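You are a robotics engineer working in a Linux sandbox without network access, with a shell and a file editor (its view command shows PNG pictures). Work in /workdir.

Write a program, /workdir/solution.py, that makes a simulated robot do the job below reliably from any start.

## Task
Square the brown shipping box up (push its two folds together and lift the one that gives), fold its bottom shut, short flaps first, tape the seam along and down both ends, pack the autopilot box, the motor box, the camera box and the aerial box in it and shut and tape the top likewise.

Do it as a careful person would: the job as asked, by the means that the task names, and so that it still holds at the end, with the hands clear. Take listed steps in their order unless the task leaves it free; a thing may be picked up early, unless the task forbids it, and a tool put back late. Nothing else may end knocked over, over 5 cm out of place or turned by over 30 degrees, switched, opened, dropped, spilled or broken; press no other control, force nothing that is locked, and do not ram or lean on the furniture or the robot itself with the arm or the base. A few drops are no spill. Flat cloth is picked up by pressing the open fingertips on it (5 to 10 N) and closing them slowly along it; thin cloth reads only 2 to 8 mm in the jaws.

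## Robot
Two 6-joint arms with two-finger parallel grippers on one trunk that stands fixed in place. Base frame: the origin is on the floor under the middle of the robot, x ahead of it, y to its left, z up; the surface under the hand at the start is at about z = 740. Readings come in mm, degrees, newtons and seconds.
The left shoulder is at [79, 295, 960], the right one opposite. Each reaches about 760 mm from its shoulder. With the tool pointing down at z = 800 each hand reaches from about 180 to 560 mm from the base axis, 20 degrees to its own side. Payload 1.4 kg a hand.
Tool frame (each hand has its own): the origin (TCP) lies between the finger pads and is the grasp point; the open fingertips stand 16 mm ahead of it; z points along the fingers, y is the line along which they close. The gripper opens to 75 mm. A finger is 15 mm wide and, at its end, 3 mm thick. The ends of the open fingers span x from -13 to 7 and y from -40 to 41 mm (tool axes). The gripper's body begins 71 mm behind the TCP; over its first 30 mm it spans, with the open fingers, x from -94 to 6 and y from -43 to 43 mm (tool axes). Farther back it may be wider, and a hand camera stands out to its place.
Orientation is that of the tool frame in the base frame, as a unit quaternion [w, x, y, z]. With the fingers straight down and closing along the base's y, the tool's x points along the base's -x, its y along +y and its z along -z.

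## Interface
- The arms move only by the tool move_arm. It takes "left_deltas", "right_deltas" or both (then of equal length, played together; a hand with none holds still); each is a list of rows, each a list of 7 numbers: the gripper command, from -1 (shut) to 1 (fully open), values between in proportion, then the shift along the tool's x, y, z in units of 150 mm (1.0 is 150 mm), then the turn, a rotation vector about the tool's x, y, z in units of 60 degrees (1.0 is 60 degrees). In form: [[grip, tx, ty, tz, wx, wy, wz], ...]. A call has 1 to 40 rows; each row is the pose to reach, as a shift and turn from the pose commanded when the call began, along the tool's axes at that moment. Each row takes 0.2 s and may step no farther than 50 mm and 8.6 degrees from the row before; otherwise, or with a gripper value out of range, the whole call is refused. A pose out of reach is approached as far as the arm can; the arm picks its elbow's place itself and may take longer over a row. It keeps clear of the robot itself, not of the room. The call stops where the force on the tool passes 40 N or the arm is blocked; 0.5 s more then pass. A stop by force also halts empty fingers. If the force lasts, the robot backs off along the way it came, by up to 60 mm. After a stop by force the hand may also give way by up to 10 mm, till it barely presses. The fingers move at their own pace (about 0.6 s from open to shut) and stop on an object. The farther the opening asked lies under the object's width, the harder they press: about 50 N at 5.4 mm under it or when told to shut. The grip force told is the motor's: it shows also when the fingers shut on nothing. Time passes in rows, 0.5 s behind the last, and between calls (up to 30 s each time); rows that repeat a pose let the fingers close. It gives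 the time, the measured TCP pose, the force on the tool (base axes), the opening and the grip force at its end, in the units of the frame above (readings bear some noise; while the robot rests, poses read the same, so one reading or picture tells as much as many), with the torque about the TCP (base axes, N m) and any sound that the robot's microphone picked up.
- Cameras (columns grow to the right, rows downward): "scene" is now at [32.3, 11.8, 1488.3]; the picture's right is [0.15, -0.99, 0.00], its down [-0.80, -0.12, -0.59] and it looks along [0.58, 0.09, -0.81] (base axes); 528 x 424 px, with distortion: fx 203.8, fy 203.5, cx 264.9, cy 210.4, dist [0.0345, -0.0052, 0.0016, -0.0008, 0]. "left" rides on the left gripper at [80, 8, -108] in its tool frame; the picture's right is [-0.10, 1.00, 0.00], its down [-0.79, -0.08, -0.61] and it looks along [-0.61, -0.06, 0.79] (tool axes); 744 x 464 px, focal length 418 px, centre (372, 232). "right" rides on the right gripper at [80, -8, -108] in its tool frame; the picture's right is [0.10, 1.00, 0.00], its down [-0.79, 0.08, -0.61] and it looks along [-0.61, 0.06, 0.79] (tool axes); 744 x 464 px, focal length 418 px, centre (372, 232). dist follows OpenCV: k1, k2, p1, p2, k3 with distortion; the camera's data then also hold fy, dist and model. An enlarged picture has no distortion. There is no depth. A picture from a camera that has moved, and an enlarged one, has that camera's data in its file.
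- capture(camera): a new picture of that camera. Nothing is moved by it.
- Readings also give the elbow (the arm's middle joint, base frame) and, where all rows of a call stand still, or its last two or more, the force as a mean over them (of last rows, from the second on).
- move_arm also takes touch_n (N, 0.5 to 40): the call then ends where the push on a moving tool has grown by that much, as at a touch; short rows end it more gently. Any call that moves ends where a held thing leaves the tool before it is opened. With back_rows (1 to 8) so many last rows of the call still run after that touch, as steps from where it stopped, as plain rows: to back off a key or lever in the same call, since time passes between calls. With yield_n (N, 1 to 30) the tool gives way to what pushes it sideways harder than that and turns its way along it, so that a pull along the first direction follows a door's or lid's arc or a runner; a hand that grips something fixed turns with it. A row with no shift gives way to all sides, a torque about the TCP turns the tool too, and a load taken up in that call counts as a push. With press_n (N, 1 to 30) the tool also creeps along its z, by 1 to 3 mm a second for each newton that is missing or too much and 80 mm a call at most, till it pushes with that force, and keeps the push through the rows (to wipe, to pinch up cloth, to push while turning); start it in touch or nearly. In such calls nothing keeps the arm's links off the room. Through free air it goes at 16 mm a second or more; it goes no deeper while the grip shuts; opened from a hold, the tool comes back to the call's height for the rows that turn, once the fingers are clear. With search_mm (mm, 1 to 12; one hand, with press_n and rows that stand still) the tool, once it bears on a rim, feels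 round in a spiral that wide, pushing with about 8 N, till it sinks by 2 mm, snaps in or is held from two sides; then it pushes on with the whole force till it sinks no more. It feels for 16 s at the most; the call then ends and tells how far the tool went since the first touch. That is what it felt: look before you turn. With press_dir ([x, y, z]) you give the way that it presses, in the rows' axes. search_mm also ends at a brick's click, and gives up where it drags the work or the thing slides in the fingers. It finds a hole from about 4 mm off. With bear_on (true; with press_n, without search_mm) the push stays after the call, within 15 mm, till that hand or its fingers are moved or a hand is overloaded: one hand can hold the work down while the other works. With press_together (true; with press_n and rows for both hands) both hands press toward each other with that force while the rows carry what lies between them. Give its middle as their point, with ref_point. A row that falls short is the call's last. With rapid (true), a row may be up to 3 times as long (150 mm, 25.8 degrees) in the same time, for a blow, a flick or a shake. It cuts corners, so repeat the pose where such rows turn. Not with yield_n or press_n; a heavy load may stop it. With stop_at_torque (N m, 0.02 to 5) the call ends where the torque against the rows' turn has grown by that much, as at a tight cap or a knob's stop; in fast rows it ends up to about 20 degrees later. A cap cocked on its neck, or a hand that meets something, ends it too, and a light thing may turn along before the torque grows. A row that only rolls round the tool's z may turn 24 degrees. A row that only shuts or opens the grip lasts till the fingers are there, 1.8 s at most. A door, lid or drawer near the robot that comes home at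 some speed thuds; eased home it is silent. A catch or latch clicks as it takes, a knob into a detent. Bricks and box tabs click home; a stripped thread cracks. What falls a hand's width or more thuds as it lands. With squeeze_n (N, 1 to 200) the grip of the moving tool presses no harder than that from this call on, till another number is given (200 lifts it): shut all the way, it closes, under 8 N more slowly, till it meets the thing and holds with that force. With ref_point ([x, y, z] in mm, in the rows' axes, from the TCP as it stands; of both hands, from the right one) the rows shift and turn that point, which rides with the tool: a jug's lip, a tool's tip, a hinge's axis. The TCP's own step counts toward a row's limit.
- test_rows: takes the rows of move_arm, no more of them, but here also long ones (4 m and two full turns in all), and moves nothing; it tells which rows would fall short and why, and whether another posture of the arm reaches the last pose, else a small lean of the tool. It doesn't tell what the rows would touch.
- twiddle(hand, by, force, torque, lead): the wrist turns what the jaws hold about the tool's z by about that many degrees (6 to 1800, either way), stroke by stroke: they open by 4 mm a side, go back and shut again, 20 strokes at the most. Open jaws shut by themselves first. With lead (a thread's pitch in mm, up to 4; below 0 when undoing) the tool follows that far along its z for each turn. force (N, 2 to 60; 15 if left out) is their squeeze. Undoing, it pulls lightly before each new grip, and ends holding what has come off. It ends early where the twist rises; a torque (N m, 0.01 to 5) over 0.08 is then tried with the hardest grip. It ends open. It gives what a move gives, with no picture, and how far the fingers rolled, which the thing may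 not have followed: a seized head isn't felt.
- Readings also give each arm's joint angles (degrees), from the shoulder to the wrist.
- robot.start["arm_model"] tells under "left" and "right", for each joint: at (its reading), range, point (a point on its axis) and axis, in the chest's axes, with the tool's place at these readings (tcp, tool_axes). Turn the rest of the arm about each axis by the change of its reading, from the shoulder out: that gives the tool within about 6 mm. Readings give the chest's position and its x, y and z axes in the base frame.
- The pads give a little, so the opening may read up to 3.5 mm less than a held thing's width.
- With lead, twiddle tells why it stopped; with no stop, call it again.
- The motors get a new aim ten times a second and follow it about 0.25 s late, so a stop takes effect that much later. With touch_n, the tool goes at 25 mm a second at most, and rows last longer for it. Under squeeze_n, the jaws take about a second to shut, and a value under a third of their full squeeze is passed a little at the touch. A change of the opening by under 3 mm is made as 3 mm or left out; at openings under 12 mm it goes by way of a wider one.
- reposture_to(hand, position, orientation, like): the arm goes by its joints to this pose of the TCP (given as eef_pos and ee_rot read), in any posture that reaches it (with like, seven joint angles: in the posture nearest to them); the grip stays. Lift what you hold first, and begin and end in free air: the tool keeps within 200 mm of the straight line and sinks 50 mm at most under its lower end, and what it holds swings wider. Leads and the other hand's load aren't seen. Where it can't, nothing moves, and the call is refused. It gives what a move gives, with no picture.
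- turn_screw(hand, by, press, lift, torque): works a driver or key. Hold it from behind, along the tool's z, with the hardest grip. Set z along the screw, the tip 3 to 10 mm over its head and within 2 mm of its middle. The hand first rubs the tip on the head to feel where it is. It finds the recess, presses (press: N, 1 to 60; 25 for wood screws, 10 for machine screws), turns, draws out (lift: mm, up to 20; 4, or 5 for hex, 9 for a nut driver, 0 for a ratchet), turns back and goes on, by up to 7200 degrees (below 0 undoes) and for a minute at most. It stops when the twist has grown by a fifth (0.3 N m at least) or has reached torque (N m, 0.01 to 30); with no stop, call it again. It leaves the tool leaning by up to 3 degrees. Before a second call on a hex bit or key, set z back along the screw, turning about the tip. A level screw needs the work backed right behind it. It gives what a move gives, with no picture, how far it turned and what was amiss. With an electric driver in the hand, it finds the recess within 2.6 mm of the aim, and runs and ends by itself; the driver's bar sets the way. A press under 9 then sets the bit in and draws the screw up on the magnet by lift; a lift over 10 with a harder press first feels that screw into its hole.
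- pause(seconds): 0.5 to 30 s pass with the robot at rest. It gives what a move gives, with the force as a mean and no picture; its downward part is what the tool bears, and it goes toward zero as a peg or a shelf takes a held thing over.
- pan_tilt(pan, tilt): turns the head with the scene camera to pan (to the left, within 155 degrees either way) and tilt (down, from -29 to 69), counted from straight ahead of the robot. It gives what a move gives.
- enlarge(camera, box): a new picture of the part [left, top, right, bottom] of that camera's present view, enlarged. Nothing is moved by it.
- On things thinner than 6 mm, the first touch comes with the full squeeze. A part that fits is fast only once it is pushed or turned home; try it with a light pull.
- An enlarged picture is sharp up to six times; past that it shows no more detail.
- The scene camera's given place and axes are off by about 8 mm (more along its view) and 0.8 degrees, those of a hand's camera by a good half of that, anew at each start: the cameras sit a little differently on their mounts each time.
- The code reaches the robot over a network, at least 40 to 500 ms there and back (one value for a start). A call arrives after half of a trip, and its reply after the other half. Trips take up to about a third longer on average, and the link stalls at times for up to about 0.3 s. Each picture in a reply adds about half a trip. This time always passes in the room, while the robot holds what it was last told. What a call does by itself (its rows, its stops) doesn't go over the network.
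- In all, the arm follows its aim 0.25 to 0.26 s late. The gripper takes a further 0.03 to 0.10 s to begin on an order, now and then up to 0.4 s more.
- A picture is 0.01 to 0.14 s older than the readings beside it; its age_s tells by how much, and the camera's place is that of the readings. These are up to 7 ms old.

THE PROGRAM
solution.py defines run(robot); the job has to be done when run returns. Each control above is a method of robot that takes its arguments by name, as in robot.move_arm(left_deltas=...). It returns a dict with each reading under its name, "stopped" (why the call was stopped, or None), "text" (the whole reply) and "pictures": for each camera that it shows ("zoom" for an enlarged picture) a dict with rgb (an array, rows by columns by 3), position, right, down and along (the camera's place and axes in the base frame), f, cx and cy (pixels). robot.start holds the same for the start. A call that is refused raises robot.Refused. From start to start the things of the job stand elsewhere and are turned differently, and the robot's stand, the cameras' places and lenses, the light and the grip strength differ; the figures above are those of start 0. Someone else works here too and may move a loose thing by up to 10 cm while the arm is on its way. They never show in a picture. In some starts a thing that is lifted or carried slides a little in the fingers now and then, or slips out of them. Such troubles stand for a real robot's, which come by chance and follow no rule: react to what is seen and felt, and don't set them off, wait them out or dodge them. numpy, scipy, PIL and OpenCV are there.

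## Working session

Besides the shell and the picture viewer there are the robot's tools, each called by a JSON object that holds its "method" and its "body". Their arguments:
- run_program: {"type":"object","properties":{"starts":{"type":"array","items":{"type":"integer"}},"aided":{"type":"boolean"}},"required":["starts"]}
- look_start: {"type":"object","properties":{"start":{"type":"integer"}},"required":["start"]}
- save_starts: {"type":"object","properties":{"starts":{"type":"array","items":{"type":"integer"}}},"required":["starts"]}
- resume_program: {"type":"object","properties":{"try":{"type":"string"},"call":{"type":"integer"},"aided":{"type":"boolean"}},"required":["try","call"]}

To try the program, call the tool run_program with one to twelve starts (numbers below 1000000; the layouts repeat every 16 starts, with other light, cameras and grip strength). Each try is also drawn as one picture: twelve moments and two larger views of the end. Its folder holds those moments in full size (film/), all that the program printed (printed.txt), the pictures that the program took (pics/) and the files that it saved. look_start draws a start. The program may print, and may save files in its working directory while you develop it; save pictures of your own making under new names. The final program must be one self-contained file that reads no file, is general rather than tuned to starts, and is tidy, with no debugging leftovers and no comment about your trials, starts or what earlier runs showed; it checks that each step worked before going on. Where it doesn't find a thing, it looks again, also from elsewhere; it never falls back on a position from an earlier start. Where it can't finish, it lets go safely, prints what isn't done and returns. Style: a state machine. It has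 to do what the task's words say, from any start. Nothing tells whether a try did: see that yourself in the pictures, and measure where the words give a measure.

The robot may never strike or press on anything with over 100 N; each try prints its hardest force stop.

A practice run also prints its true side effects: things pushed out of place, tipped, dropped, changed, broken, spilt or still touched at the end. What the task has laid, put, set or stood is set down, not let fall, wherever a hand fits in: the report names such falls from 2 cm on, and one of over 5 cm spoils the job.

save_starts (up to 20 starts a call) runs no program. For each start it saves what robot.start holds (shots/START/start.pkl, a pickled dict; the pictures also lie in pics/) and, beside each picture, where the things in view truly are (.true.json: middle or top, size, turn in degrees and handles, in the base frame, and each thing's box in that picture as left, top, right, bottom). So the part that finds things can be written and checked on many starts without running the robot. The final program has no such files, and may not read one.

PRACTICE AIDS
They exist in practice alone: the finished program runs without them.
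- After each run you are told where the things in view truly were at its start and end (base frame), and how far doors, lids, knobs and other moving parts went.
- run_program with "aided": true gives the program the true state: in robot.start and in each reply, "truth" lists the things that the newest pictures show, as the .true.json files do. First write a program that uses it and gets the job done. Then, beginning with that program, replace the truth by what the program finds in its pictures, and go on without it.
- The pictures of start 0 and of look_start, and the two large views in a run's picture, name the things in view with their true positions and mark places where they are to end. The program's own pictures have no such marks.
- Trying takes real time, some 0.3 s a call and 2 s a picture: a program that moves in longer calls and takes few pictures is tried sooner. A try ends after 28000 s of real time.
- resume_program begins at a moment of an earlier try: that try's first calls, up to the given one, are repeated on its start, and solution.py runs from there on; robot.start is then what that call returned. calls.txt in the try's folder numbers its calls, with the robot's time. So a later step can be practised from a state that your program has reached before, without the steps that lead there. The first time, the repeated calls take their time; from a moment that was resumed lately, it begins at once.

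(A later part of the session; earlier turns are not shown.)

```bash
cd /workdir; cat src/c_job.py
```

```text
# ---------------------------------------------------------------- the job

HEAD = -12, 57
WORKSPACE = corners((200, 760), (-760, 480), (TABLE,))
PARKED = {LEFT: vec(-62, -10, 110, 70, 90, 0), RIGHT: vec(-85, -10, 110, 70, 90, 0)}
ASIDE = {LEFT: vec(-25, -8, 104, 66, 90, 0), RIGHT: vec(-25, -8, 104, 66, 90, 0)}
SURE = 0.7
GENTLE, FIRM = 16, 200
# The jaws in the axes of the gun as it hangs in them, the roller's push, and the length of tape that one rip unwinds.
HUNG, ROLLING, RIP = lean(0, 17) @ rz(180), 8.5, 18.6
RIM = {'bottom': WALL + FLAP, 'top': WALL + CARD}
# Where each small box goes (along and across the big one), how the tool tilts and leans, and where along it it is held.
PACKING = {'autopilot': (54, 36, 15, 20, -30), 'motor': (-16, -37, 2, -19, 8),
           'camera': (53, -38, 15, -19, -22), 'aerial': (-48, 42, -10, 20, 27)}


def crease(angle):
    """The moment (N mm) that holds a short flap at an angle."""
    return np.interp(angle, [0, 22, 60, 95, 160], [50, 140, 210, 220, 240])


class Stretch:
    """A way of the roller over a face of the box, counted from the middle of its top, and the gun's pitch along it."""

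    def __init__(self, start, ahead, inward, length, pitches):
        self.start, self.ahead, self.inward = vec(*start), vec(*ahead), vec(*inward)
        self.length, self.pitches = length, pitches

    def spot(self, along, off=0.0):
        pitch = np.interp(along, (self.length / 2, self.length), self.pitches)
        return self.start + along * self.ahead - off * self.inward, pitch


BRINK = Stretch((85, -55, 12), (-1, 0, 0), -UP, 10, (85, 85))
FAR_WALL = Stretch((125.5, 0, -46), UP, (-1, 0, 0), 44, (85, 85))
SEAM = Stretch((103, 0, 12), (-1, 0, 0), -UP, 212, (85, 30))
NEAR_WALL = Stretch((-125.5, 0, -9), -UP, (1, 0, 0), 55, (26, 34))


class Grasp:
    """How the jaws sit on a small box, in that box's axes."""

    def __init__(self, item, turn, tilt, side=0.0, along=0.0):
        self.R = lean(turn, tilt, side)
        self.width = item.form[0] if abs(sin(turn)) > 0.7 else item.form[1]
        self.point = rz(turn) @ (along, 0, max(item.form[2] - 10.0, 22.0))
        self.wide = gap(self.width + 32)

    def aim(self, place, grip):
        return Aim(place.at(*self.point), place.R @ self.R, grip)

    def holds(self, hand):
        return self.width - 9 < hand.width < self.width + 5

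    def bulk(self, item):
        radius = item.form[2] / 2
        spots = corners(*((radius - size / 2, size / 2 - radius) for size in item.form[:2]), (radius,))
        return np.c_[(spots - self.point) @ self.R, np.full(len(spots), radius + 3)]


class Job:
    """The state machine: each state does one step, checks it, and names the next state."""

    def __init__(self, robot):
        self.rig = Rig(robot)
        self.left, self.right = self.hands = self.rig.hands
        self.eye = Eye(robot, self.hands)
        self.box = Thing('shipping box', 'brown', tube, (2.0, FLAP), 360)
        self.gun = Thing('tape gun', 'orange', gun, (), 360)
        self.loose = [Thing(name, colour, cuboid, size) for name, (colour, size) in ITEMS.items()]
        self.end, self.stretch = 'bottom', None
        self.roller, self.drift, self.rolled, self.ripped_at, self.rips = None, 0.0, 0.0, 0.0, 0
        self.ground = self.station = self.packing = self.taping = self.gun_home = None
        self.held = self.grasp = self.gun_jaws = None

    # ------------------------------------------------------------ moving about and looking

    def blocks(self, *but):
        things = [t for t in [self.box, self.gun] + self.loose if t.place and t not in but and t is not self.held]
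        return [thing.block() for thing in things]

    def travel(self, aims, *but):
        self.rig.travel(aims, self.blocks(*but))

    def withdraw(self, hands, postures):
        self.travel({h: h.posed(postures[h.side], SHUT) for h in hands})
        for h in hands:
            self.rig.resync(h)

    def stand_aside(self, *hands):
        self.withdraw(hands or self.hands, ASIDE)

    def park(self, *hands):
        self.withdraw(hands or self.hands, PARKED)

    def look_for(self, thing, points, margin):
        """A picture in which the tape gun, whose colours would mislead, is blanked out unless it is what is sought."""
        view = self.eye.look(points, margin)
        if self.gun.place and self.gun is not thing and self.gun is not self.held:
            view.hide(self.gun.solids(), 10)
        return view

    def glance(self, thing, loose=()):
        """Looks for a thing at and round its last place. Tells whether it is there, and notes where."""
        last = thing.place
        view = self.look_for(thing, np.concatenate(thing.solids()), 115)
        fit = view.find(thing, [last], loose)
        if fit[0] < 0.8 or not fit[1].near(last, 20, 12):
            fit = max(fit, view.find(thing, self.seeds(thing, view), loose), key=lambda f: f[0])
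        if fit[0] >= SURE:
            self.note(thing, *fit[1:])
        return fit[0] >= SURE

    @staticmethod
    def seeds(thing, view):
        """Places from which to fit a thing: on each patch of its colour, turned every way."""
        middle = np.concatenate(thing.solids(Place(0, 0, 0))).mean(axis=0)
        spots = view.blobs(thing.colour, middle[2], 8000 if thing.colour == 'brown' else 150)[:3]
        return [Place(*spot[:2], yaw).moved(*-middle[:2]) for spot in spots for yaw in range(0, thing.period, 45)]

    @staticmethod
    def note(thing, place, form):
        last = thing.place or place
        if thing.shape is tube and form[1] == FLAP:
            if abs(wrap(place.yaw - last.yaw)) > 90:
                place, form = place.moved(0, 0, 180), (180 - form[0], FLAP)
            if form[0] > 135:
                place, form = place.moved(WIDTH * cos(form[0]), 0), (180 - form[0], FLAP)
        thing.place, thing.form = Place(place.x, place.y, last.yaw + wrap(place.yaw - last.yaw, thing.period)), form

    def search(self, thing, view, loose=()):
        """Looks for a thing in a picture of the whole table, and then closely."""
        for seed in self.seeds(thing, view)[::thing.period // 45]:
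            near = [s for s in self.seeds(thing, view) if s.near(seed, 250 if thing is self.box else 120, 360)]
            self.note(thing, *view.find(thing, near, loose)[1:])
            if self.glance(thing, loose):
                return True
        return False

    def locate(self, thing, loose=()):
        """Finds a thing anew: near its last place, else all over the table with the arms out of the way."""
        if not (thing.place and self.glance(thing, loose)):
            self.park()
            if not self.search(thing, self.look_for(thing, WORKSPACE, 0), loose):
                raise Trouble('the %s is not to be seen' % thing.name)
        return thing.place

    def find_box(self, loose=()):
        self.stand_aside()
        return self.locate(self.box, loose)

    def recognise(self, *outlines):
        """Gives the shipping box that of these outlines (shape, form) which suits it best, and finds its place."""
        self.stand_aside()
        view, fits = self.look_for(self.box, np.concatenate(self.box.solids()), 150), []
        for shape, form in outlines:
            box = Thing(self.box.name, 'brown', shape, form, 360 if shape is tube else 180)
            box.place = self.box.place
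            seeds = [seed for seed in self.seeds(box, view) if abs(wrap(seed.yaw - box.place.yaw)) < 50]
            fits.append((view.find(box, seeds + [box.place]), box))
        log('   outlines', [round(f[0][0], 2) for f in fits])
        fit, self.box = max(fits, key=lambda pair: pair[0][0])
        self.note(self.box, *fit[1:])
        self.locate(self.box, (8, 0) if self.box.shape is tube else ())

    def approach(self, thing, aims):
        """Takes hands next to a thing, and makes sure that it has not been moved meanwhile."""
        self.travel(aims)
        was = thing.place
        if self.glance(thing) and not thing.place.near(was, 22, 9):
            raise Moved('the %s has been moved' % thing.name)
        thing.place = was

    def sight(self, item):
        """Where a small box lies, and how high, as the left hand over it sees it: that cancels the hand's errors."""
        seen = Thing(item.name, item.colour, cuboid, item.form + (0.0,))
        agreement, place, form = self.eye.from_hand(self.left).find(seen, [item.place], (0, 0, 0, 6))
        if agreement < 0.6 or not place.near(item.place, 36, 14) or abs(form[3]) > 25:
            raise Moved('the %s box is no longer where it was' % item.name)
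        return place, np.clip(form[3], -8, 8) * 0.6

    def sight_held(self, item, grasp):
        """How the small box in the left hand is off its aim, as the scene camera sees it: a shift and a turn."""
        aim = self.left.aim
        solid = aim.p + (item.solids(Place(0, 0, 0))[0] - UP * TABLE - grasp.point) @ grasp.R @ aim.R.T
        middle = Place(*solid.mean(axis=0)[:2], 0)
        held = Thing(item.name, item.colour, lambda place: [place.all(middle.local(solid))])
        agreement, place, _ = self.look_for(item, solid, 70).find(held, [middle])
        log('   held', round(agreement, 2), place.p - middle.p, round(place.yaw), DEV['truth'].get(item.name + ' box', {}).get('centre', 0) - solid.mean(axis=0))
        if agreement < 0.6 or not place.near(middle, 35, 15):
            return np.zeros(3), 0.0
        return place.p - middle.p, place.yaw

    def on_table(self, place, length, width):
        """The share of a rectangle that lies on bare table, or on things that will have gone."""
        spots = np.meshgrid(np.linspace(-length / 2, length / 2, 9), np.linspace(-width / 2, width / 2, 9), 0.0)
        cells = np.int32((place.all(np.reshape(spots, (3, -1)).T)[:, :2] + (0, 1000)) / 5)
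        return self.ground[tuple(np.clip(cells, 0, np.array(self.ground.shape) - 1).T)].mean()

    # ------------------------------------------------------------ getting ready

    def calibrate(self):
        """Shows the fingertips to the scene camera, to learn how its place and the hands' readings differ."""
        self.eye.turn(*HEAD)
        sightings = []
        for x, y, z, heading, tilt in ((370, 120, 965, 70, 65), (530, 100, 850, 72, 58), (350, 100, 850, 80, 55),
                                       (420, 270, 850, 65, 58)):
            tips = {h: vec(x, y * h.side - 40, z) for h in self.hands}
            self.travel({h: point_aim(tip, lean(-heading * h.side, tilt)) for h, tip in tips.items()})
            for h in self.hands:
                view = self.eye.look(h.point(), 130)
                pixel = view.fingertip(h)
                if pixel is not None:
                    sightings.append((view, h, h.point(), pixel))
        self.eye.calibrate(sightings)
        return 'survey'

    def survey(self):
        """Finds every thing and the free table, and chooses where to work."""
        self.park()
        self.locate(self.gun)
        view = self.look_for(self.box, WORKSPACE, 0)
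        for thing in [self.box] + self.loose:
            if not self.search(thing, view):
                self.locate(thing)
        self.tell_ends()
        self.gun_home = self.gun.place
        grid = np.stack(np.meshgrid(np.arange(0, 1000, 5.0), np.arange(-1000, 1000, 5.0), TABLE, indexing='ij'), -1)[:, :, 0]
        ground = view.sample(view.any('beige'), grid) > 0.5
        for thing in [self.box] + self.loose:
            ground |= view.sample(cv2.dilate(view.cover(thing.solids()), np.ones((9, 9), np.uint8)), grid) > 0.5
        self.ground = cv2.medianBlur(ground.astype(np.uint8), 5)
        x = max((458, 468, 448), key=lambda x: round(self.on_table(Place(x, -125, -90), 400, 284), 2))
        self.station = Place(x, -50, -90)
        self.taping = {'bottom': Place(min(x - 8, 450), -50, -33), 'top': Place(x - 8, -115, -36)}
        self.packing = max(Place(390, 15, -90), Place(398, 22, -90), key=lambda place: self.on_table(place, 227, 157))
        return 'clear'

    def tell_ends(self):
        """The slots between the flat box's upper flaps lie nearer to its left fold, which tells its ends apart."""
        view = self.eye.look(self.box.solids()[0], 20)

        def darkness(place):
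            spots = np.stack(np.meshgrid(np.arange(15.0, 66), np.r_[-112:-65, 65:112], 7.0), -1)[:, :, 0]
            light = view.sample(view.light, place.all(spots))
            return np.mean(np.median(light, axis=1) - light.min(axis=1))

        self.box.place = max(self.box.place, self.box.place.moved(WIDTH, 0, 180), key=darkness)

    # ------------------------------------------------------------ carrying the small boxes

    def lane(self):
        """The room that the shipping box and the hands round it will need."""
        steps = [self.box.place.moved(75, 0).toward(self.station.moved(75, 0), s).moved(-75, 0) for s in np.linspace(0, 1, 7)]
        work = Block(Place(0, 0, 0), [corners((150, 600), (-330, 150), (TABLE, TABLE + 250))])
        return [work] + [self.box.block(place) for place in steps]

    def packing_block(self):
        return Block(self.packing, carton(self.packing, RIM['top']))

    def fits(self, item, grasp, place, blocks):
        """Whether the left hand can come down on a small box at a place, and go up again."""
        down = grasp.aim(place, grasp.wide)
        aims = down, down.shifted(UP * 50)
        return (self.left.leeway(*aims) > 2.5 and (down.p + down.R @ LENS)[2] > TABLE + 34
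                and all(np.all(self.left.room(aim, blocks)[1:] > 2) for aim in aims))

    def grasps(self, item, place, blocks):
        """The grasps that the left hand can take on a small box, the straightest first."""
        turns = (0, 180, 90, 270) if item.form[0] < 60 else (0, 180)
        options = product(turns, (0, 15, -15, 30, 42, 50), (0, 8, -8, 16, -16))
        for option in sorted(options, key=lambda o: o[0] % 180 / 20 + abs(o[1]) / 5 + abs(o[2])):
            if self.fits(item, Grasp(item, *option), place, blocks):
                yield Grasp(item, *option)

    def packing_grasp(self, item, place, blocks):
        _, _, tilt, _, along = PACKING[item.name]
        grasps = [Grasp(item, turn, tilt, 0, along) for turn in (0, 180)]
        return next((g for g in grasps if self.fits(item, g, place, blocks + [self.packing_block()])), None)

    def spots(self, item, keep_off):
        """Free places for a small box, with room for the fingers; first those from which it can be packed at once."""
        def outline(thing, place, finger_room):
            sizes = thing.form[0] + finger_room * 0.7, thing.form[1] + finger_room * 2
            return place.all(corners(*(np.linspace(-size / 2, size / 2, 6) for size in sizes), (1,)))

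        others, second = [t for t in self.loose if t is not item], []
        blocks, margins = [t.block() for t in others], [Block(t.place, [outline(t, t.place, 33)]) for t in others]
        places = [Place(x, y, yaw) for x in range(280, 640, 10) for y in range(200, 420, 15) for yaw in (-90, 0)]
        for place in sorted(places, key=lambda p: p.x + abs(p.y - 265) / 2 + (p.yaw + 90) / 6):
            bare, wide = outline(item, place, 0), outline(item, place, 33)
            if (all(block.distance(bare).min() > 20 for block in keep_off) and all(m.distance(bare).min() > 0 for m in margins)
                    and all(block.distance(wide).min() > 0 for block in blocks)
                    and self.on_table(place, item.form[0] + 36, item.form[1] + 36) == 1):
                if self.packing_grasp(item, place, blocks):
                    yield place
                else:
                    second.append(place)
        yield from (place for place in second[::5] if next(self.grasps(item, place, blocks + [self.packing_block()]), None))

    def shift(self, item, keep_off):
        """Carries a small box to a free place. Tells whether there was a way."""
        blocks, spots = self.blocks(item), self.spots(item, keep_off)
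        places = []
        for count in (6, 400):
            places += [spot.moved(0, 0, turn) for spot in islice(spots, count) for turn in (0, 180)]
            for grasp, place in product(islice(self.grasps(item, item.place, blocks), 6), places):
                if self.fits(item, grasp, place, blocks):
                    self.pick(item, grasp)
                    self.put(item, grasp, place)
                    return True
        return False

    def fetch(self, item):
        """Drags a small box under a fingertip to where it can be grasped. Tells whether there was a way."""
        h, rig, blocks, top = self.left, self.rig, self.blocks(item), item.form[2]

        def tip(place, share, z, press=0.0, pull=0.0):
            point = place.at(0, 0, top + z) + way * share - 6 * unit(way)
            return point_aim(point, lean(h.azimuth(point), tilt) @ rz(roll), SHUT, pull * unit(way) - UP * press)

        for length, turn in product((70, 110), (0, 25, -25, 50, -50, 90, -90, 135, -135, 180)):
            way = rz(h.azimuth(item.place.p) + turn) @ (-length, 0, 0)
            path = [Place(*(item.place.p + way * share)[:2], item.place.yaw) for share in (0.25, 0.5, 0.75, 1)]
            outlines = np.concatenate([item.solids(place)[0] for place in path])
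            if (all(block.distance(outlines).min() > 6 for block in blocks) and self.on_table(path[-1], 110, 110) > 0.9
                    and next(self.grasps(item, path[-1], blocks), None)):
                for tilt, roll in product((10, 25, 40, 50, 58), (0, -90)):
                    aims = [tip(item.place, share, z) for share in (0, 1) for z in (0, 40)]
                    if h.leeway(*aims) > 4 and all(np.all(h.room(aim, blocks) > 8) for aim in aims):
                        self.travel({h: aims[1]})
                        rig.settle(h, tries=1)
                        place, lift = self.sight(item)
                        rig.do(Leg({h: tip(place, 0, lift - 4, 1.5)}, step=10))
                        level = h.point()[2] - TABLE - top
                        rig.do({h: tip(place, 0, level, 4)}, Leg({h: tip(place, 1, level, 4, 1.5)}, step=12),
                               Leg({h: tip(place, 1, level)}, rows=2), {h: tip(place, 1, 40)})
                        item.place = path[-1]
                        return True
        return False

    def pick(self, item, grasp):
        h, rig = self.left, self.rig
        self.travel({h: grasp.aim(item.place, grasp.wide).shifted(UP * 50)})
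        rig.settle(h, tries=1)
        place, lift = self.sight(item)
        down = grasp.aim(place, grasp.wide).shifted(UP * lift)
        rig.do({h: down.shifted(UP * 36)}, Leg({h: down}, step=12))
        rig.settle(h, tries=2)
        if h.error()[2] < 9:
            rig.do(Leg({h: Aim(grip=SHUT)}, rows=6), squeeze_n=GENTLE)
        if not grasp.holds(h):
            rig.do(Leg({h: Aim(grip=1.0)}, rows=3), {h: down.shifted(UP * 50, 1.0)}, squeeze_n=FIRM)
            raise Trouble('the %s box was missed' % item.name)
        self.held, self.grasp = item, grasp
        h.bear(1.2, bulk=grasp.bulk(item))
        rig.do(Leg({h: down.shifted(UP * 50, SHUT)}, step=20))

    def put(self, item, grasp, place):
        h, rig = self.left, self.rig
        down = grasp.aim(place, SHUT)
        self.travel({h: down.shifted(UP * 50)})
        rig.do(Leg({h: down.shifted(UP * 10)}, step=16), Leg({h: down.shifted(-UP * 2)}, step=6))
        h.bear()
        item.place, self.held = place, None
        rig.do(Leg({h: Aim(grip=gap(grasp.width + 24))}, rows=3), Leg({h: Aim(down.p + UP * 50)}, step=25), squeeze_n=FIRM)

    def clear(self):
        """Takes the small boxes that are in the way to the left of the table."""
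        lane = self.lane()
        self.park(self.left)
        for item in self.loose:
            self.locate(item)
        in_way = [item for item in self.loose
                  if min(block.distance(item.solids()[0]).min() for block in lane) < 12
                  or not next(self.grasps(item, item.place, [self.packing_block()]), None)]
        if not in_way:
            return 'drag'
        in_way.sort(key=lambda item: -item.place.y)
        if not (any(self.shift(item, lane) for item in in_way) or any(self.fetch(item) for item in in_way)):
            raise Trouble('the %s box cannot be moved out of the way' % in_way[0].name)
        return 'clear'

    # ------------------------------------------------------------ squaring the box up

    def drag(self):
        """Slides the flat box to the station under the fingertips, stroke by stroke."""
        place = self.find_box()
        if place.near(self.station, 11, 3):
            return 'square'
        start, goal = place.moved(75, 0), self.station.moved(75, 0)
        end = start.toward(goal, min(1.0, 48 / max(abs(wrap(goal.yaw - start.yaw)), 1)))
        holds = self.drag_holds(start, end)
        if not holds:
            end = Place(*start.toward(goal, 0.7).p[:2], start.yaw)
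            holds = self.drag_holds(start, end, alone=True)
        if not holds:
            raise Trouble('the flat box is out of reach')

        def tips(share, height, press=0.0, pull=0.0):
            aims = {}
            for h, (spot, tilt) in holds.items():
                tip, way = start.toward(end, share).at(*spot, height), end.at(*spot, 0) - start.at(*spot, 0)
                push = pull * way / max(np.linalg.norm(way), 12) - UP * press
                aims[h] = point_aim(tip, lean(h.azimuth(tip), tilt), SHUT, push)
            return aims

        self.approach(self.box, tips(0, 45))
        self.rig.do(Leg(tips(0, 7), step=15), Leg(tips(0, 7, 5), rows=2),
                    *(Leg(tips(share, 7, 5, 3), step=16) for share in (0.15, 0.4, 0.7, 1)), Leg(tips(1, 7, 5, 3), rows=2),
                    Leg(tips(1, 7, 5), rows=1), Leg(tips(1, 10), rows=2), tips(1, 50))
        self.box.place = end.moved(-75, 0)
        return 'drag'

    def drag_holds(self, start, end, alone=False):
        """Where on the flat box, and how tilted, the fingers are to press."""
        def holds(h, spots):
            for spot in spots:
                tips = [place.at(*spot, z) for place in (start, end) for z in (7, 50)]
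                tilts = [t for t in (5, 15, 25, 35, 43) if h.leeway(*(point_aim(p, lean(h.azimuth(p), t)) for p in tips)) > 4]
                if tilts:
                    yield spot, tilts[0], vec(tips[0][1], tips[2][1])

        if alone:
            options = [{h: hold[:2]} for h in self.hands for hold in holds(h, [(0, 0), (40, 0), (-40, 0)])]
            return min(options, key=lambda o: sum(tilt + abs(spot[0]) for spot, tilt in o.values()), default=None)
        spots = list(product((-140, -80, 0, 80, 140), (-90, 0, 90)))
        pairs = [(a, b) for a, b in product(holds(self.left, spots), holds(self.right, spots)) if min(a[2] - b[2]) > 150]
        best = min(pairs, key=lambda p: p[0][1] + p[1][1] + np.linalg.norm(np.add(p[0][0], p[1][0])) / 4, default=None)
        return best and {self.left: best[0][:2], self.right: best[1][:2]}

    def raising(self, place, shear, force, across_box=0.0):
        """The right fingertip's aim as it pushes the lying box's right wall up to an angle."""
        along, across = vec(cos(shear), 0, sin(shear)), vec(-sin(shear), 0, cos(shear))
        if shear <= 90:
            tip, push = WIDTH * along + (4, 0, -np.interp(shear, [10, 90], [4, 18])), vec(-force, 0, 0)
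        else:
            tip, push = 130 * along - 4 * across, force * across
        R = place.R @ ry(np.interp(shear, [30, 100], [-3, 10])) @ rz(90) @ DOWN
        return point_aim(place.at(*tip + (113, across_box, 0)), R, SHUT, place.R @ push)

    def square(self):
        """Pushes the flat box's two folds together and lifts the right one, till its walls stand."""
        left, right, rig = self.left, self.right, self.rig
        place = self.box.place.moved(0, -4)
        tool = {left: place.R @ ry(-33) @ rz(90) @ DOWN, right: place.R @ ry(-3) @ rz(90) @ DOWN}
        level = {left: 0.0, right: 0.0}

        def tip(h, u, z, push=(0, 0, 0)):
            return point_aim(place.at(u, 0, z + level[h]), tool[h], SHUT, place.R @ push)

        def squeeze(force, z):
            return Leg({left: tip(left, -113, 0, (0.7 * force, 0, -6 - 0.3 * force)),
                        right: tip(right, 263, z, (-force, 0, 0))}, step=12)

        def arc(shear, force):
            return Leg({left: tip(left, -113, 0, (0.7 * force, 0, -min(6, 2 + force) - 0.3 * force)),
                        right: self.raising(place, shear, force)}, step=15)

        self.approach(self.box, {left: tip(left, -127, 40), right: tip(right, 284, 40)})
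        rig.do({left: tip(left, -127, 14), right: tip(right, 284, 14)})
        rig.settle(left, right)
        rig.do(Leg({left: tip(left, -127, -3, (0, 0, -6)), right: tip(right, 284, -3, (0, 0, -5))}, step=8))
        level.update({h: np.clip(h.point()[2] - TABLE, -10, 10) for h in self.hands})
        place = place.moved(place.local(left.point())[0] + 113, 0)
        rig.do({right: tip(right, 296, 6)}, Leg({right: tip(right, 263, 4, (-2, 0, 0))}, step=8), squeeze(4, 3), squeeze(8, 2))
        flat = np.linalg.norm(left.point() - right.point())
        rig.do(squeeze(12, 16))
        for lift in (16, 24):
            rig.do(squeeze(26, lift), Leg(squeeze(26, lift + 3).aims, rows=2))
            rig.do(arc(14, 16), arc(22, 12))
            if np.linalg.norm(left.point() - right.point()) < flat - 3.5:
                rig.do(arc(35, 8), arc(55, 5), arc(75, 3), arc(90, 2), arc(98, 2))
                rig.wait(3)
                rig.do(arc(75, 0), arc(55, 0), arc(35, 0))
                break
        rig.do(Leg({h: h.aim.shifted(0) for h in self.hands}, rows=2),
               {left: tip(left, -140, 60), right: right.aim.shifted(place.R @ (30, 0, 20))})
        self.box.place, self.box.form = place.moved(0, 4), (45.0, FLAP)
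        return 'check_square'

    def check_square(self):
        self.recognise(*((tube, (shear, FLAP)) for shear in (2.0, 25.0, 45.0, 70.0, 90.0)))
        shear = self.box.form[0]
        if shear < 14:
            self.box.form = (2.0, FLAP)
            return 'drag'
        return 'overbend' if shear < 84 else 'stand'

    def overbend(self):
        """Pins the box by a flap and bends its walls far over, so that they spring back to square."""
        left, right, rig = self.left, self.right, self.rig
        place, shear = self.box.place, self.box.form[0]
        tool = lean(place.yaw + 65, 42) @ rz(-90)

        def pin(v, z, force=0.0):
            return {left: point_aim(place.at(0, v, z), tool, SHUT, -UP * force)}

        def push(angle, force, step):
            return Leg({right: self.raising(place, angle, force, -25)}, step=step)

        self.approach(self.box, {**pin(-140, 50), right: push(shear, 0, 0).aims[right].shifted(place.R @ (28, 0, 0))})
        rig.do(pin(-88, 18))
        rig.settle(left, right)
        rig.do(Leg(pin(-88, -6, 2), step=8))
        level = left.point()[2] - TABLE
        rig.do(pin(-88, level, 11))
        for _ in range(2 if shear < 70 else 1):
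            rig.do(*(push(angle, 2, 15) for angle in np.linspace(shear, 130, 5)), push(140, 6, 10))
            rig.wait(4)
            snap()
            rig.do(*(push(angle, 0, 22) for angle in (120, 100, 75)))
            shear = 80
        rig.do(Leg(pin(-88, level + 3), rows=2), pin(-105, 24),
               {**pin(-150, 50), right: right.aim.shifted(place.R @ (25, 0, 15))})
        self.box.form = (88.0, FLAP)
        return 'check_square'
```

```bash
cd /workdir; cat src/d_job.py src/e_main.py
```

```text
    # ------------------------------------------------------------ turning the box over

    def stand(self):
        """Pinches both near short flaps of the lying box and turns it a quarter over, so that they point up."""
        rig, foot, skew = self.rig, WALL / 2 + self.box.form[1], 58 * cos(self.box.form[0])
        lying = self.box.place.moved(0, max(0.0, 445 - self.box.place.x))
        standing = Place(418, -25, -90)

        def pinch(angle, pitch, grip=SHUT, lift=0.0):
            place = lying.moved(skew, 0).toward(standing, angle / 90)
            turn = rz(place.yaw + 90) @ ry(angle)
            middle = place.at(0, 0, foot * sin(angle) + 77 * cos(angle) + lift)
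            return {h: Aim(middle + turn @ (-108, 111 * h.side, -13), turn @ lean(0, 90 - pitch), grip) for h in self.hands}

        def entering(v, inward, heading, pitch, up=0.0):
            return {h: point_aim(lying.at(skew - h.side * (111 - inward), v, 57 + up),
                                 lean(lying.yaw + 90 - heading * h.side, 90 - pitch), gap(50), at=TIP - (0, 25 * h.side, 0))
                    for h in self.hands}

        self.approach(self.box, entering(-139, -45, 45, 38, 25))
        rig.do(entering(-139, -10, 45, 35))
        rig.settle(*self.hands)
        rig.do(Leg(entering(-139, 17, 45, 35), step=20), Leg(entering(-120, 22, 32, 30), step=15),
               Leg(entering(-110, 24, 20, 27), step=15), Leg(pinch(0, 27, gap(50)), step=12))
        rig.settle(*self.hands, tries=1)
        rig.do(Leg(pinch(0, 27), rows=4))
        if not all(1.0 < h.width < 9 for h in self.hands):
            raise Trouble('a short flap was missed')
        rig.do(*(pinch(angle, 27, lift=3) for angle in (15, 30, 45)))
        for h in self.hands:
            rig.do(Leg({h: pinch(45, 27, gap(14), 3)[h]}, rows=3), {h: pinch(45, -12, gap(14), 3)[h]})
            rig.settle(h, tries=1)
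            rig.do(Leg({h: Aim(grip=SHUT)}, rows=3))
        rig.do(*(pinch(angle, -12, lift=9) for angle in (60, 75, 90)))
        rig.settle(*self.hands, tries=1)
        rig.do(Leg(pinch(90, -12, lift=-1), step=5), Leg(pinch(90, -12, gap(30), -1), rows=3),
               {h: aim.back(50) for h, aim in pinch(90, -12, gap(30)).items()})
        return 'check_stand'

    def check_stand(self):
        """Tells whether the box stands or still lies."""
        self.recognise((carton, (RIM[self.end], 0.0, 0.0, 0.0)), (tube, self.box.form))
        if self.box.shape is tube:
            return 'check_square' if self.end == 'bottom' else 'stand'
        return 'short_flaps' if self.end == 'bottom' else 'pack'

    def turn(self):
        """Turns the shut box between two fingertips till both hands reach its end walls."""
        start = self.find_box()
        if abs(start.yaw + 90) < 37:
            return 'turn_over'
        goal = Place(start.x, start.y, max(start.yaw - 45, -63))

        def tips(share, off, up=0.0):
            place = start.toward(goal, share)
            return {self.left: point_aim(place.at(45, 81 + off, 152 + up), lean(place.yaw, 55, -14)),
                    self.right: point_aim(place.at(-80, -81 - off, 152 + up), lean(place.yaw + 90, 40))}

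        self.approach(self.box, tips(0, 24, 50))
        self.rig.do(tips(0, 20), *(Leg(tips(share, 0), step=12) for share in (0, 0.3, 0.6, 1)), tips(1, 0),
                    tips(1, 20), tips(1, 24, 50))
        self.box.place = goal
        return 'turn'

    def turn_over(self):
        """Lifts the shut box by two fingertips, lets it swing round them, and rolls it on till it stands open end up."""
        rig, start = self.rig, self.box.place.moved(0, -58)
        edge = Place(378, self.packing.y, -90)

        def pins(place, z, force, wide=0.0):
            aims = {}
            for h in self.hands:
                inward = place.R[:, 0] * h.side
                R = place.R @ rx(20 + h.side * np.clip(-90 - place.yaw, -35, 35) / 1.9) @ ry(-33 * h.side) @ rz(90) @ DOWN
                aims[h] = point_aim(place.at(0, 0, z) - inward * (113 + wide), R, SHUT, (inward + UP * 0.05) * force)
            return aims

        def rolling(angle):
            return Leg(pins(edge.moved(0, 157 * cos(angle)), 157 * sin(angle), 8), step=12)

        hanging, end = edge.moved(0, -23), self.packing.moved(0, 58)
        self.approach(self.box, pins(start, 150, 0, 28))
        rig.do(pins(start, 89, 0, 18))
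        rig.settle(*self.hands)
        rig.do(Leg(pins(start, 88, 0), step=10), Leg(pins(start, 88, 8), rows=3))
        if abs(np.linalg.norm(self.left.point() - self.right.point()) - 226) > 28:
            raise Trouble('the fingertips do not hold the box')
        rig.do(*(Leg(pins(start.toward(hanging, share), z, 8), step=10) for share, z in ((0.1, 130), (0.3, 160), (0.5, 178), (1, 178))))
        rig.do(*(rolling(angle) for angle in (98, 85, 72, 59, 46, 33)), Leg(pins(end, 89, 8), step=15), pins(end, 89, 8))
        rig.do(Leg(pins(end, 89, 0), rows=2), Leg(pins(end, 95, 0, 35), step=15))
        self.box.place = self.packing
        return 'check_over'

    def check_over(self):
        """The box has been turned over if it stands and its taped end no longer shows."""
        self.box.form = (RIM['bottom'], 90.0, 90.0, 90.0)
        self.recognise((carton, self.box.form), (tube, (90.0, CARD)))
        if self.box.shape is carton and self.tape_seen() > 0.5:
            return 'turn'
        self.end = 'top'
        if self.box.shape is tube:
            return 'stand'
        self.box.form = (RIM['top'], 0.0, 0.0, 0.0)
        return 'pack'

    def on_flap(self, place, side, angle, spot, tilt, grip, press=0.0):
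        """The left jaws across a long flap that is turned in by an angle, at a spot along it and off its hinge."""
        turn = place.R @ rx(side * angle)
        point = place.at(0, 75 * side, self.box.form[0] - 0.5) + turn @ (spot[0], 0, spot[1])
        return Aim(point, turn @ lean(0, tilt), grip, -UP * press)

    def slide(self, goal):
        """Slides and turns the standing box by its right long flap."""
        h, rig, start = self.left, self.rig, self.box.place

        def pinch(share, grip, up=0.0):
            return {h: self.on_flap(start.toward(goal, share), -1, self.box.form[2], (-30, 56 + up), 40, grip)}

        self.approach(self.box, pinch(0, gap(50), 55))
        rig.do(Leg(pinch(0, gap(50)), step=20))
        rig.settle(h, tries=2)
        rig.do(Leg(pinch(0, SHUT), rows=4), *(Leg(pinch(share, SHUT, 2), step=15) for share in (0.3, 0.6, 1)), pinch(1, SHUT))
        rig.settle(h, tries=2)
        rig.do(Leg(pinch(1, gap(46)), rows=3), pinch(1, gap(46), 55))
        self.box.place = goal

    def swivel(self):
        """Brings the box to where both hands can work along its seam."""
        if self.box.form[2] > 80:
            return 'hold'
        if self.find_box().near(self.taping[self.end], 16, 6):
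            return 'long_flaps'
        self.slide(self.taping[self.end])
        return 'swivel'

    # ------------------------------------------------------------ folding the flaps

    def short_flaps(self):
        """Pushes both short flaps in at once, far enough that they stay down."""
        rig, place, rim = self.rig, self.find_box(), self.box.form[0]
        most = 152 if self.end == 'bottom' else 145

        def push(angle, share=1.0, off=3.0, radius=58.0):
            aims = {}
            for h in self.hands:
                inward = place.R[:, 0] * h.side
                along, across = inward * sin(angle) + UP * cos(angle), inward * cos(angle) - UP * sin(angle)
                tip = place.at(0, -5, rim - 4) - inward * 108 + along * radius - across * off
                R = lean(bearing(inward), np.interp(angle, [0, 90, 135, 160], [50, 33, 20, 14]), 15 * h.side)
                aims[h] = point_aim(tip, R, SHUT, across * share * crease(angle) / radius)
            return aims

        self.approach(self.box, push(0, 0, 50, 62))
        rig.do(push(0, 0, 18))
        rig.settle(*self.hands)
        rig.do(*(Leg(push(a), step=12) for a in (0, 22, 45, 68, 90, 112, 133, most)))
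        rig.wait(4)
        depths = [TABLE + rim - h.point()[2] for h in self.hands]
        log('   depths', depths); snap()
        rig.do(push(120, 0.5), push(90, 0), push(50, 0), push(15, 0, 20, 85))
        self.box.form = (rim, 90.0, 0.0, 0.0)
        if min(depths) < 30:
            raise Trouble('a short flap was not creased')
        return 'ready_gun' if self.end == 'bottom' else 'swivel'

    def long_flaps(self):
        """Pinches each long flap at its near end and creases it, bearing down so that the box does not tip."""
        h, rig = self.left, self.rig

        def pinch(angle, grip, back=0.0, press=0.0):
            aim = self.on_flap(self.box.place, side, angle, (-104, 51), tilt, grip, press)
            return {h: aim.back(back) if back else aim}

        for index, side, tilts in ((2, -1, range(72, 55, -2)), (3, 1, range(80, 59, -2))):
            rest = self.box.form[index]
            for tilt in tilts:
                if h.leeway(*(pinch(angle, SHUT, back)[h] for angle, back in ((rest, 38), (42, 38), (74, 0)))) > 2:
                    break
            self.approach(self.box, pinch(rest, gap(48), 38))
            rig.do(Leg(pinch(rest, gap(48)), step=20))
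            rig.settle(h, tries=2)
            rig.do(Leg(pinch(rest, SHUT), rows=4))
            if not 1.0 < h.width < 9:
                raise Trouble('a long flap was missed')
            rig.do(*(pinch(angle, SHUT, press=8) for angle in np.linspace(rest, 74, 4)))
            rig.wait(4)
            snap()
            creased = h.width > 1.0 and h.error()[2] < 28
            rig.do(pinch(42, SHUT, press=6), Leg(pinch(42, SHUT), rows=2), Leg(pinch(42, gap(19)), rows=3), pinch(42, gap(19), 38))
            self.box.form = self.box.form[:index] + (42.0 if creased else 20.0,) + self.box.form[index + 1:]
            if not creased:
                raise Trouble('a long flap was not creased')
        return 'hold'

    def hold(self):
        """Presses both long flaps shut under the spread fingers of the left hand."""
        h, rig, place, rim = self.left, self.rig, self.find_box(), self.box.form[0]
        if self.box.form[2] > 80 and self.tape_seen() < 0.25:
            self.box.form = (rim, 90.0, 50.0, 50.0)
            place = self.find_box()

        def press(z, opening, force):
            return {h: point_aim(place.at(-56, 0, rim + 1.5 + z), lean(place.yaw, 40), gap(opening), -UP * force)}

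        self.approach(self.box, press(90, 75, 0))
        rig.do(press(55, 75, 0))
        rig.settle(h)
        rig.do(Leg(press(38, 75, 5), step=10), Leg(press(24, 58, 12), step=7), Leg(press(3, 46, 18), step=7),
               Leg(press(3, 46, 18), rows=3))
        if abs(h.error()[2]) > 14:
            raise Trouble('the long flaps do not shut')
        self.box.form = (rim, 90.0, 90.0, 90.0)
        self.glance(self.box)
        return 'tape'

    # ------------------------------------------------------------ the tape gun

    def gun_grasp(self, taping):
        """The jaws on the handle, in the gun's axes: turned for taping, or as it can be taken where it first lies."""
        if taping:
            return lean(0, 12) @ rz(180)
        home = self.gun_home
        reaches = [tilt for tilt in (25, 31) if self.right.leeway(Aim(home.at(*HANDLE + UP * 75), lean(home.yaw, tilt))) > 8]
        return lean(0, min(reaches + [37]))

    def gun_aim(self, place, grip):
        return Aim(place.at(*HANDLE + UP * GUN_MIDDLE), place.R @ self.gun_jaws, grip)

    def take_gun(self, taping):
        h, rig, axes = self.right, self.rig, self.gun_grasp(taping)
        self.park(h)
        self.gun_jaws = axes
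        down = self.gun_aim(self.locate(self.gun), gap(60))
        self.approach(self.gun, {h: down.back(60)})
        rig.settle(h)
        rig.do(Leg({h: down}, step=18))
        rig.settle(h, tries=2)
        if h.error()[2] < 9:
            rig.do(Leg({h: Aim(grip=SHUT)}, rows=4))
        if not 16 < h.width < 28:
            rig.do(Leg({h: Aim(grip=gap(60))}, rows=3), {h: down.back(60)})
            raise Trouble('the tape gun was missed')
        parts = vec([*ROLL, 50], [*ROLLER, 20], [105, -30, 0, 30], [-140, -17, 0, 20], [-95, -17, 0, 20])
        h.bear(5.5, vec(55, 17, 0) @ axes, np.c_[(parts[:, :3] - HANDLE) @ axes, parts[:, 3]])
        self.held = self.gun
        rig.do(Leg({h: down.shifted(UP * 40, SHUT)}, rows=3))

    def leave_gun(self, place):
        h, rig = self.right, self.rig
        down = self.gun_aim(place, SHUT)
        self.travel({h: down.shifted(UP * 40)})
        rig.settle(h, tries=1)
        rig.do(Leg({h: down}, step=8))
        h.bear()
        self.gun.place, self.held = place, None
        rig.do(Leg({h: down}, rows=2), Leg({h: Aim(grip=gap(60))}, rows=3), {h: down.back(70, gap(60))})
        self.stand_aside(h)

    def gun_rest(self):
        """Where the gun waits, turned so that it can be taken for taping."""
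        return Place(460, -480, 55).moved(*-HANDLE[:2])

    def ready_gun(self):
        self.park(self.right)
        if self.locate(self.gun).near(self.gun_rest(), 40, 14):
            return 'swivel'
        self.take_gun(False)
        self.leave_gun(self.gun_rest())
        return 'ready_gun'

    def stow_gun(self):
        self.park(self.right)
        if self.locate(self.gun).near(self.gun_home, 25, 12):
            return 'finish'
        self.take_gun(False)
        self.leave_gun(self.gun_home)
        return 'stow_gun'

    # ------------------------------------------------------------ taping

    def roller_aim(self, spot, pitch, push=(0, 0, 0)):
        """The gun's roller at a spot, counted from the middle of the box's top, the gun pitched down by an angle."""
        place = self.box.place
        point = place.at(*spot + vec(0, self.drift, self.box.form[0] + 1.5))
        return {self.right: point_aim(point, place.R @ ry(pitch) @ rx(90) @ HUNG, SHUT, place.R @ push, self.roller)}

    def eased(self, h):
        return Leg({h: h.aim.shifted(0)}, rows=2)

    def lateness(self, stretch):
        """How much later than thought the roller meets the box. That tells how the gun sits in the hand."""
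        h, inward = self.right, self.box.place.R @ stretch.inward
        late = h.error() @ inward
        self.roller = self.roller - h.rot.T @ inward * late
        return late

    def progress(self, stretch):
        spot = self.box.place.local(self.right.point(self.roller)) - UP * (self.box.form[0] + 1.5)
        return (spot - stretch.start) @ stretch.ahead

    def press_roller(self, stretch, along, *before):
        """Presses the roller on a spot of a stretch, and tells whether the tape was heard to take."""
        if not self.rig.go(*before, Leg(self.roller_aim(*stretch.spot(along), ROLLING * stretch.inward), rows=1)):
            raise Trouble('the tape gun is held up')
        self.rolled = along
        return 'rip' in self.rig.heard

    def set_roller(self, stretch, along, *before):
        self.ripped_at = along - 5
        return self.press_roller(stretch, along, *before, Leg(self.roller_aim(*stretch.spot(along)), step=8))

    def land(self, stretch):
        """Sets the roller on the start of a stretch, again if the box was not where it was thought."""
        self.stretch, self.rips = stretch, 0
        for _ in range(2):
            self.rig.do(self.eased(self.right), self.roller_aim(*stretch.spot(0, 22)))
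            self.rig.settle(self.right, tries=2)
            self.rips |= self.set_roller(stretch, 0)
            if abs(self.lateness(stretch)) < 6:
                return

    def seek(self, stretch, along):
        """Sets the roller down to either side of its line till the tape takes."""
        h, first = self.right, self.drift
        for further, drift in ((0, 9), (0, -9), (3, 18), (3, -18), (7, 0), (3, 28), (3, -28), (11, 9), (11, -9)):
            lifted = h.aim.shifted(-14 * self.box.place.R @ stretch.inward)
            self.drift = first + drift
            if self.set_roller(stretch, along + further, self.eased(h), {h: lifted},
                               Leg(self.roller_aim(*stretch.spot(along + further, 14)), rows=2)):
                self.rips += 1
                return
            if h.error() @ self.box.place.R @ stretch.inward > 12:
                break
        self.drift = first
        raise Trouble('the tape does not take')

    def roll(self, stretch, rips):
        """Rolls on along a stretch till so many rips of the unwinding tape have been heard on it, or it ends."""
        while self.rips < rips and self.progress(stretch) < stretch.length:
            if not self.rips:
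                self.seek(stretch, 0)
            elif self.progress(stretch) > self.ripped_at + RIP + 6:
                self.seek(stretch, self.ripped_at + RIP + 3)
            elif self.rolled > self.progress(stretch) + 38:
                raise Trouble('the roller is stuck')
            else:
                if self.press_roller(stretch, self.rolled + 5):
                    self.rips, self.ripped_at = self.rips + 1, self.progress(stretch)
                if self.right.error() @ self.box.place.R @ stretch.inward > 12:
                    return
                self.lateness(stretch)

    def tape(self):
        """Takes the gun, feels with it for the top of the box, and tapes up the far wall."""
        self.take_gun(True)
        self.roller, self.drift = (ROLLER - HANDLE) @ HUNG, 0.0
        self.travel(self.roller_aim(*BRINK.spot(0, 45)))
        self.land(BRINK)
        self.rig.do(self.eased(self.right), self.roller_aim(*BRINK.spot(0, 26)), self.roller_aim((152, 0, 30), 85))
        self.rig.snaps = 0
        self.land(FAR_WALL)
        self.roll(FAR_WALL, 3)
        self.rig.do(self.eased(self.right), self.roller_aim((140, 0, 0), 85), self.roller_aim((134, 0, 34), 85))
        return 'tape_seam'

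    def tape_seam(self):
        """Tapes along the seam; the left hand lets go once the tape holds the flaps."""
        left, place = self.left, self.box.place
        self.land(SEAM)
        self.roll(SEAM, 5)
        self.rig.do(self.eased(left), {left: left.aim.shifted(place.R @ (-45, 25, 25))},
                    {left: left.aim.shifted(place.R @ (-125, 135, 75), SHUT)})
        self.stand_aside(left)
        self.roll(SEAM, 12)
        return 'tape_end'

    def tape_end(self):
        """Pins the box, tapes down the near wall, and tips the gun till its blade cuts the tape."""
        left, right, rig, place, top = self.left, self.right, self.rig, self.box.place, self.box.form[0] + 1.5

        def pin(z, push=(0, 0, 0)):
            return {left: point_aim(place.at(15, 30, top + z), lean(place.yaw - 42, 34), SHUT, place.R @ push)}

        rig.do(self.eased(right), {right: right.aim.shifted(place.R @ (-10, 0, 16))}, self.roller_aim((-145, 0, 26), 26))
        self.travel(pin(45))
        rig.do(Leg(pin(0), step=15), pin(0, (0, 0, -15)), pin(0, (-3, 0, -15)))
        self.land(NEAR_WALL)
        self.roll(NEAR_WALL, 3)
        whole, spot = self.rips == 3 and not rig.snaps, NEAR_WALL.spot(self.progress(NEAR_WALL) + 3)[0]
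        for pitch in (45, 52, 58, 64, 70):
            if not rig.snaps:
                rig.do(self.roller_aim(spot, pitch, (5, 0, 0)))
        rig.do(Leg({right: right.aim.shifted(0), **pin(0, (0, 0, -15))}, rows=2), self.roller_aim(spot + (-27, 0, 10), 50),
               self.roller_aim((-152, 0, 45), 45), Leg(pin(0), rows=3), pin(45))
        self.stretch = None
        self.stand_aside(left)
        self.leave_gun(self.gun_rest())
        self.find_box()
        if not whole or self.tape_seen() < 0.95:
            raise Trouble('the tape is not whole')
        return 'turn' if self.end == 'bottom' else 'stow_gun'

    def tape_seen(self):
        """The share of the seam that shows the tape's colour."""
        view = self.look_for(self.box, self.box.solids()[0], 40)
        spots = np.stack(np.meshgrid(np.arange(-100.0, 101, 4), np.arange(-10.0, 11, 4), self.box.form[0] + CARD), -1)[:, :, 0]
        shares = view.sample(view.any('orange'), self.box.place.all(spots)).mean(axis=0)
        log('   taped', ''.join(str(int(s * 9)) for s in shares))
        return np.mean(shares > 0.4)

    # ------------------------------------------------------------ packing

    def pack(self):
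        """Puts the next small box in."""
        if not self.loose:
            return 'short_flaps'
        h, rig, item = self.left, self.rig, self.loose[0]
        self.park(h)
        place = self.locate(self.box)
        if not place.near(self.packing, 24, 7):
            self.slide(self.packing)
            return 'pack'
        grasp = self.packing_grasp(item, self.locate(item), self.blocks(item))
        if not grasp:
            if not (self.shift(item, [self.box.block()]) or self.fetch(item)):
                raise Trouble('the %s box cannot be reached' % item.name)
            return 'pack'
        self.pick(item, grasp)
        u, v, tilt, side, along = PACKING[item.name]

        def over(share, up):
            turn = place.R @ rx(side * share)
            middle = place.at(u - 8 * np.sign(u) * (1 - share), v * share, 2 * CARD + up + item.form[1] / 2 * abs(sin(side * share)))
            turn = rz(-twist) @ turn
            return Aim(middle - shift + turn @ (along, 0, grasp.point[2]), turn @ lean(0, max(tilt, (up - 140) / 3)), SHUT)

        shift, twist = np.zeros(3), 0.0
        self.approach(self.box, {h: over(0.3, 195)})
        rig.settle(h)
        shift, twist = self.sight_held(item, grasp)
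        way = [over(0.3, 188), over(0.3, 110), over(0.6, 55), over(1, 15), over(1, -2)]
        down = rig.go(*(Leg({h: aim}, step=step) for aim, step in zip(way, (20, 20, 15, 10, 6))))
        snap('in', ['left'])
        if not grasp.holds(h) or not down or h.error()[2] > 18:
            self.relax()
            rig.go(*(Leg({h: aim}, step=15) for aim in way[::-1] if aim.p[2] > h.aim.p[2] or aim is way[0]))
            raise Trouble('the %s box does not get to the floor' % item.name)
        h.bear()
        self.held, wide = None, gap(grasp.width + 9)
        self.loose.remove(item)
        rig.do(Leg({h: Aim(grip=wide)}, rows=3), Leg({h: over(0.8, 40).shifted(0, wide)}, step=12),
               Leg({h: over(0.4, 100).shifted(0, gap(20))}, step=20), {h: over(0.3, 190).shifted(0, gap(20))}, squeeze_n=FIRM)
        snap('out', ['left'])
        log('   items', {k[:3]: (np.round(place.local(vec(*t['centre']))), round(wrap(t['yaw'] - place.yaw, 180))) for k, t in DEV['truth'].items() if k.endswith(' box') and abs(t['centre'][1]) < 150})
        return 'pack'

    def finish(self):
        """Takes the hands clear, and makes sure that the tape still holds."""
        self.park()
        self.locate(self.box)
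        return None if self.tape_seen() > 0.9 else 'ready_gun'

    # ------------------------------------------------------------ running

    def relax(self):
        """Has both hands stop pushing, and stay where they are."""
        for h in self.hands:
            h.aim, h.bias = Aim(h.point(np.zeros(3)), h.rot, h.aim.grip), np.zeros(6)
        self.rig.go(Leg({h: h.aim for h in self.hands}, rows=3))

    def draw_back(self, h, *ways):
        """Shifts a hand by the first of these ways that it can go."""
        for way in ways:
            if h.leeway(h.aim.shifted(way / 2), h.aim.shifted(way)) > min(h.leeway(h.aim), 0.0):
                self.rig.go(Leg({h: h.aim.shifted(way)}, step=20))
                return

    def let_go(self):
        """Frees both hands gently, draws them back, and puts down what they hold."""
        self.relax()
        holder = self.held and (self.right if self.held is self.gun else self.left)
        if holder and holder.width < 12:
            holder.bear()
            holder = self.held = None
        for h in self.hands:
            if h is holder:
                out = -30 * self.box.place.R @ self.stretch.inward if self.stretch else UP * 30
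                self.draw_back(h, out, UP * 20)
            elif h.point()[2] < TABLE + 290 and h.point()[0] > 190:
                if h.width > 1.0 and h.aim.grip == SHUT:
                    self.rig.go(Leg({h: Aim(grip=gap(h.width + 22))}, rows=3), squeeze_n=FIRM)
                back = -50 * h.aim.R[:, 2]
                self.draw_back(h, back + UP * 15, back, UP * 50, back / 2)
        self.stretch = None
        if self.held is self.gun:
            self.stand_aside(self.left)
            self.leave_gun(self.gun.place)
        elif self.held:
            self.put(self.held, self.grasp, self.held.place)

    def run(self, state='calibrate'):
        visits, troubles, free = Counter(), 0, True
        while state and troubles < MOST_TROUBLES and visits[state, self.end] < MOST_VISITS:
            visits[state, self.end] += 1
            try:
                if not free:
                    self.let_go()
                    free = True
                state = getattr(self, state)()
            except (Trouble, self.rig.robot.Refused) as trouble:
                print('%s: %s' % (state, trouble))
                state = AFTER_TROUBLE.get(state, state) if free else state
                free, troubles = False, troubles + 1
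        if state:
            self.give_up(state)

    def give_up(self, state):
        steps = [step for step, (end, states) in enumerate(STEPS.values()) if state in states and end in (None, self.end)]
        print('not done: ' + ', '.join(list(STEPS)[min(steps, default=0):]))
        try:
            self.let_go()
            self.park()
        except (Trouble, self.rig.robot.Refused) as trouble:
            print('the hands are not clear: %s' % trouble)


MOST_TROUBLES, MOST_VISITS = 20, 16
AFTER_TROUBLE = {'square': 'check_square', 'overbend': 'check_square', 'stand': 'check_stand', 'long_flaps': 'swivel',
                 'hold': 'swivel', 'tape': 'hold', 'tape_seam': 'hold', 'tape_end': 'hold', 'turn_over': 'check_over'}
SHUTTING, TAPING = ('short_flaps', 'ready_gun', 'swivel', 'long_flaps'), ('hold', 'tape', 'tape_seam', 'tape_end')
STEPS = {'square the box up': (None, ()), 'shut its bottom': ('bottom', ('stand', 'check_stand') + SHUTTING),
         'tape its bottom': ('bottom', TAPING), 'pack the small boxes': (None, ('turn', 'turn_over', 'check_over', 'pack')),
         'shut its top': ('top', SHUTTING), 'tape its top': ('top', TAPING),
         'put the tape gun back': (None, ('stow_gun', 'finish'))}


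def run(robot):
    Job(robot).run()
```

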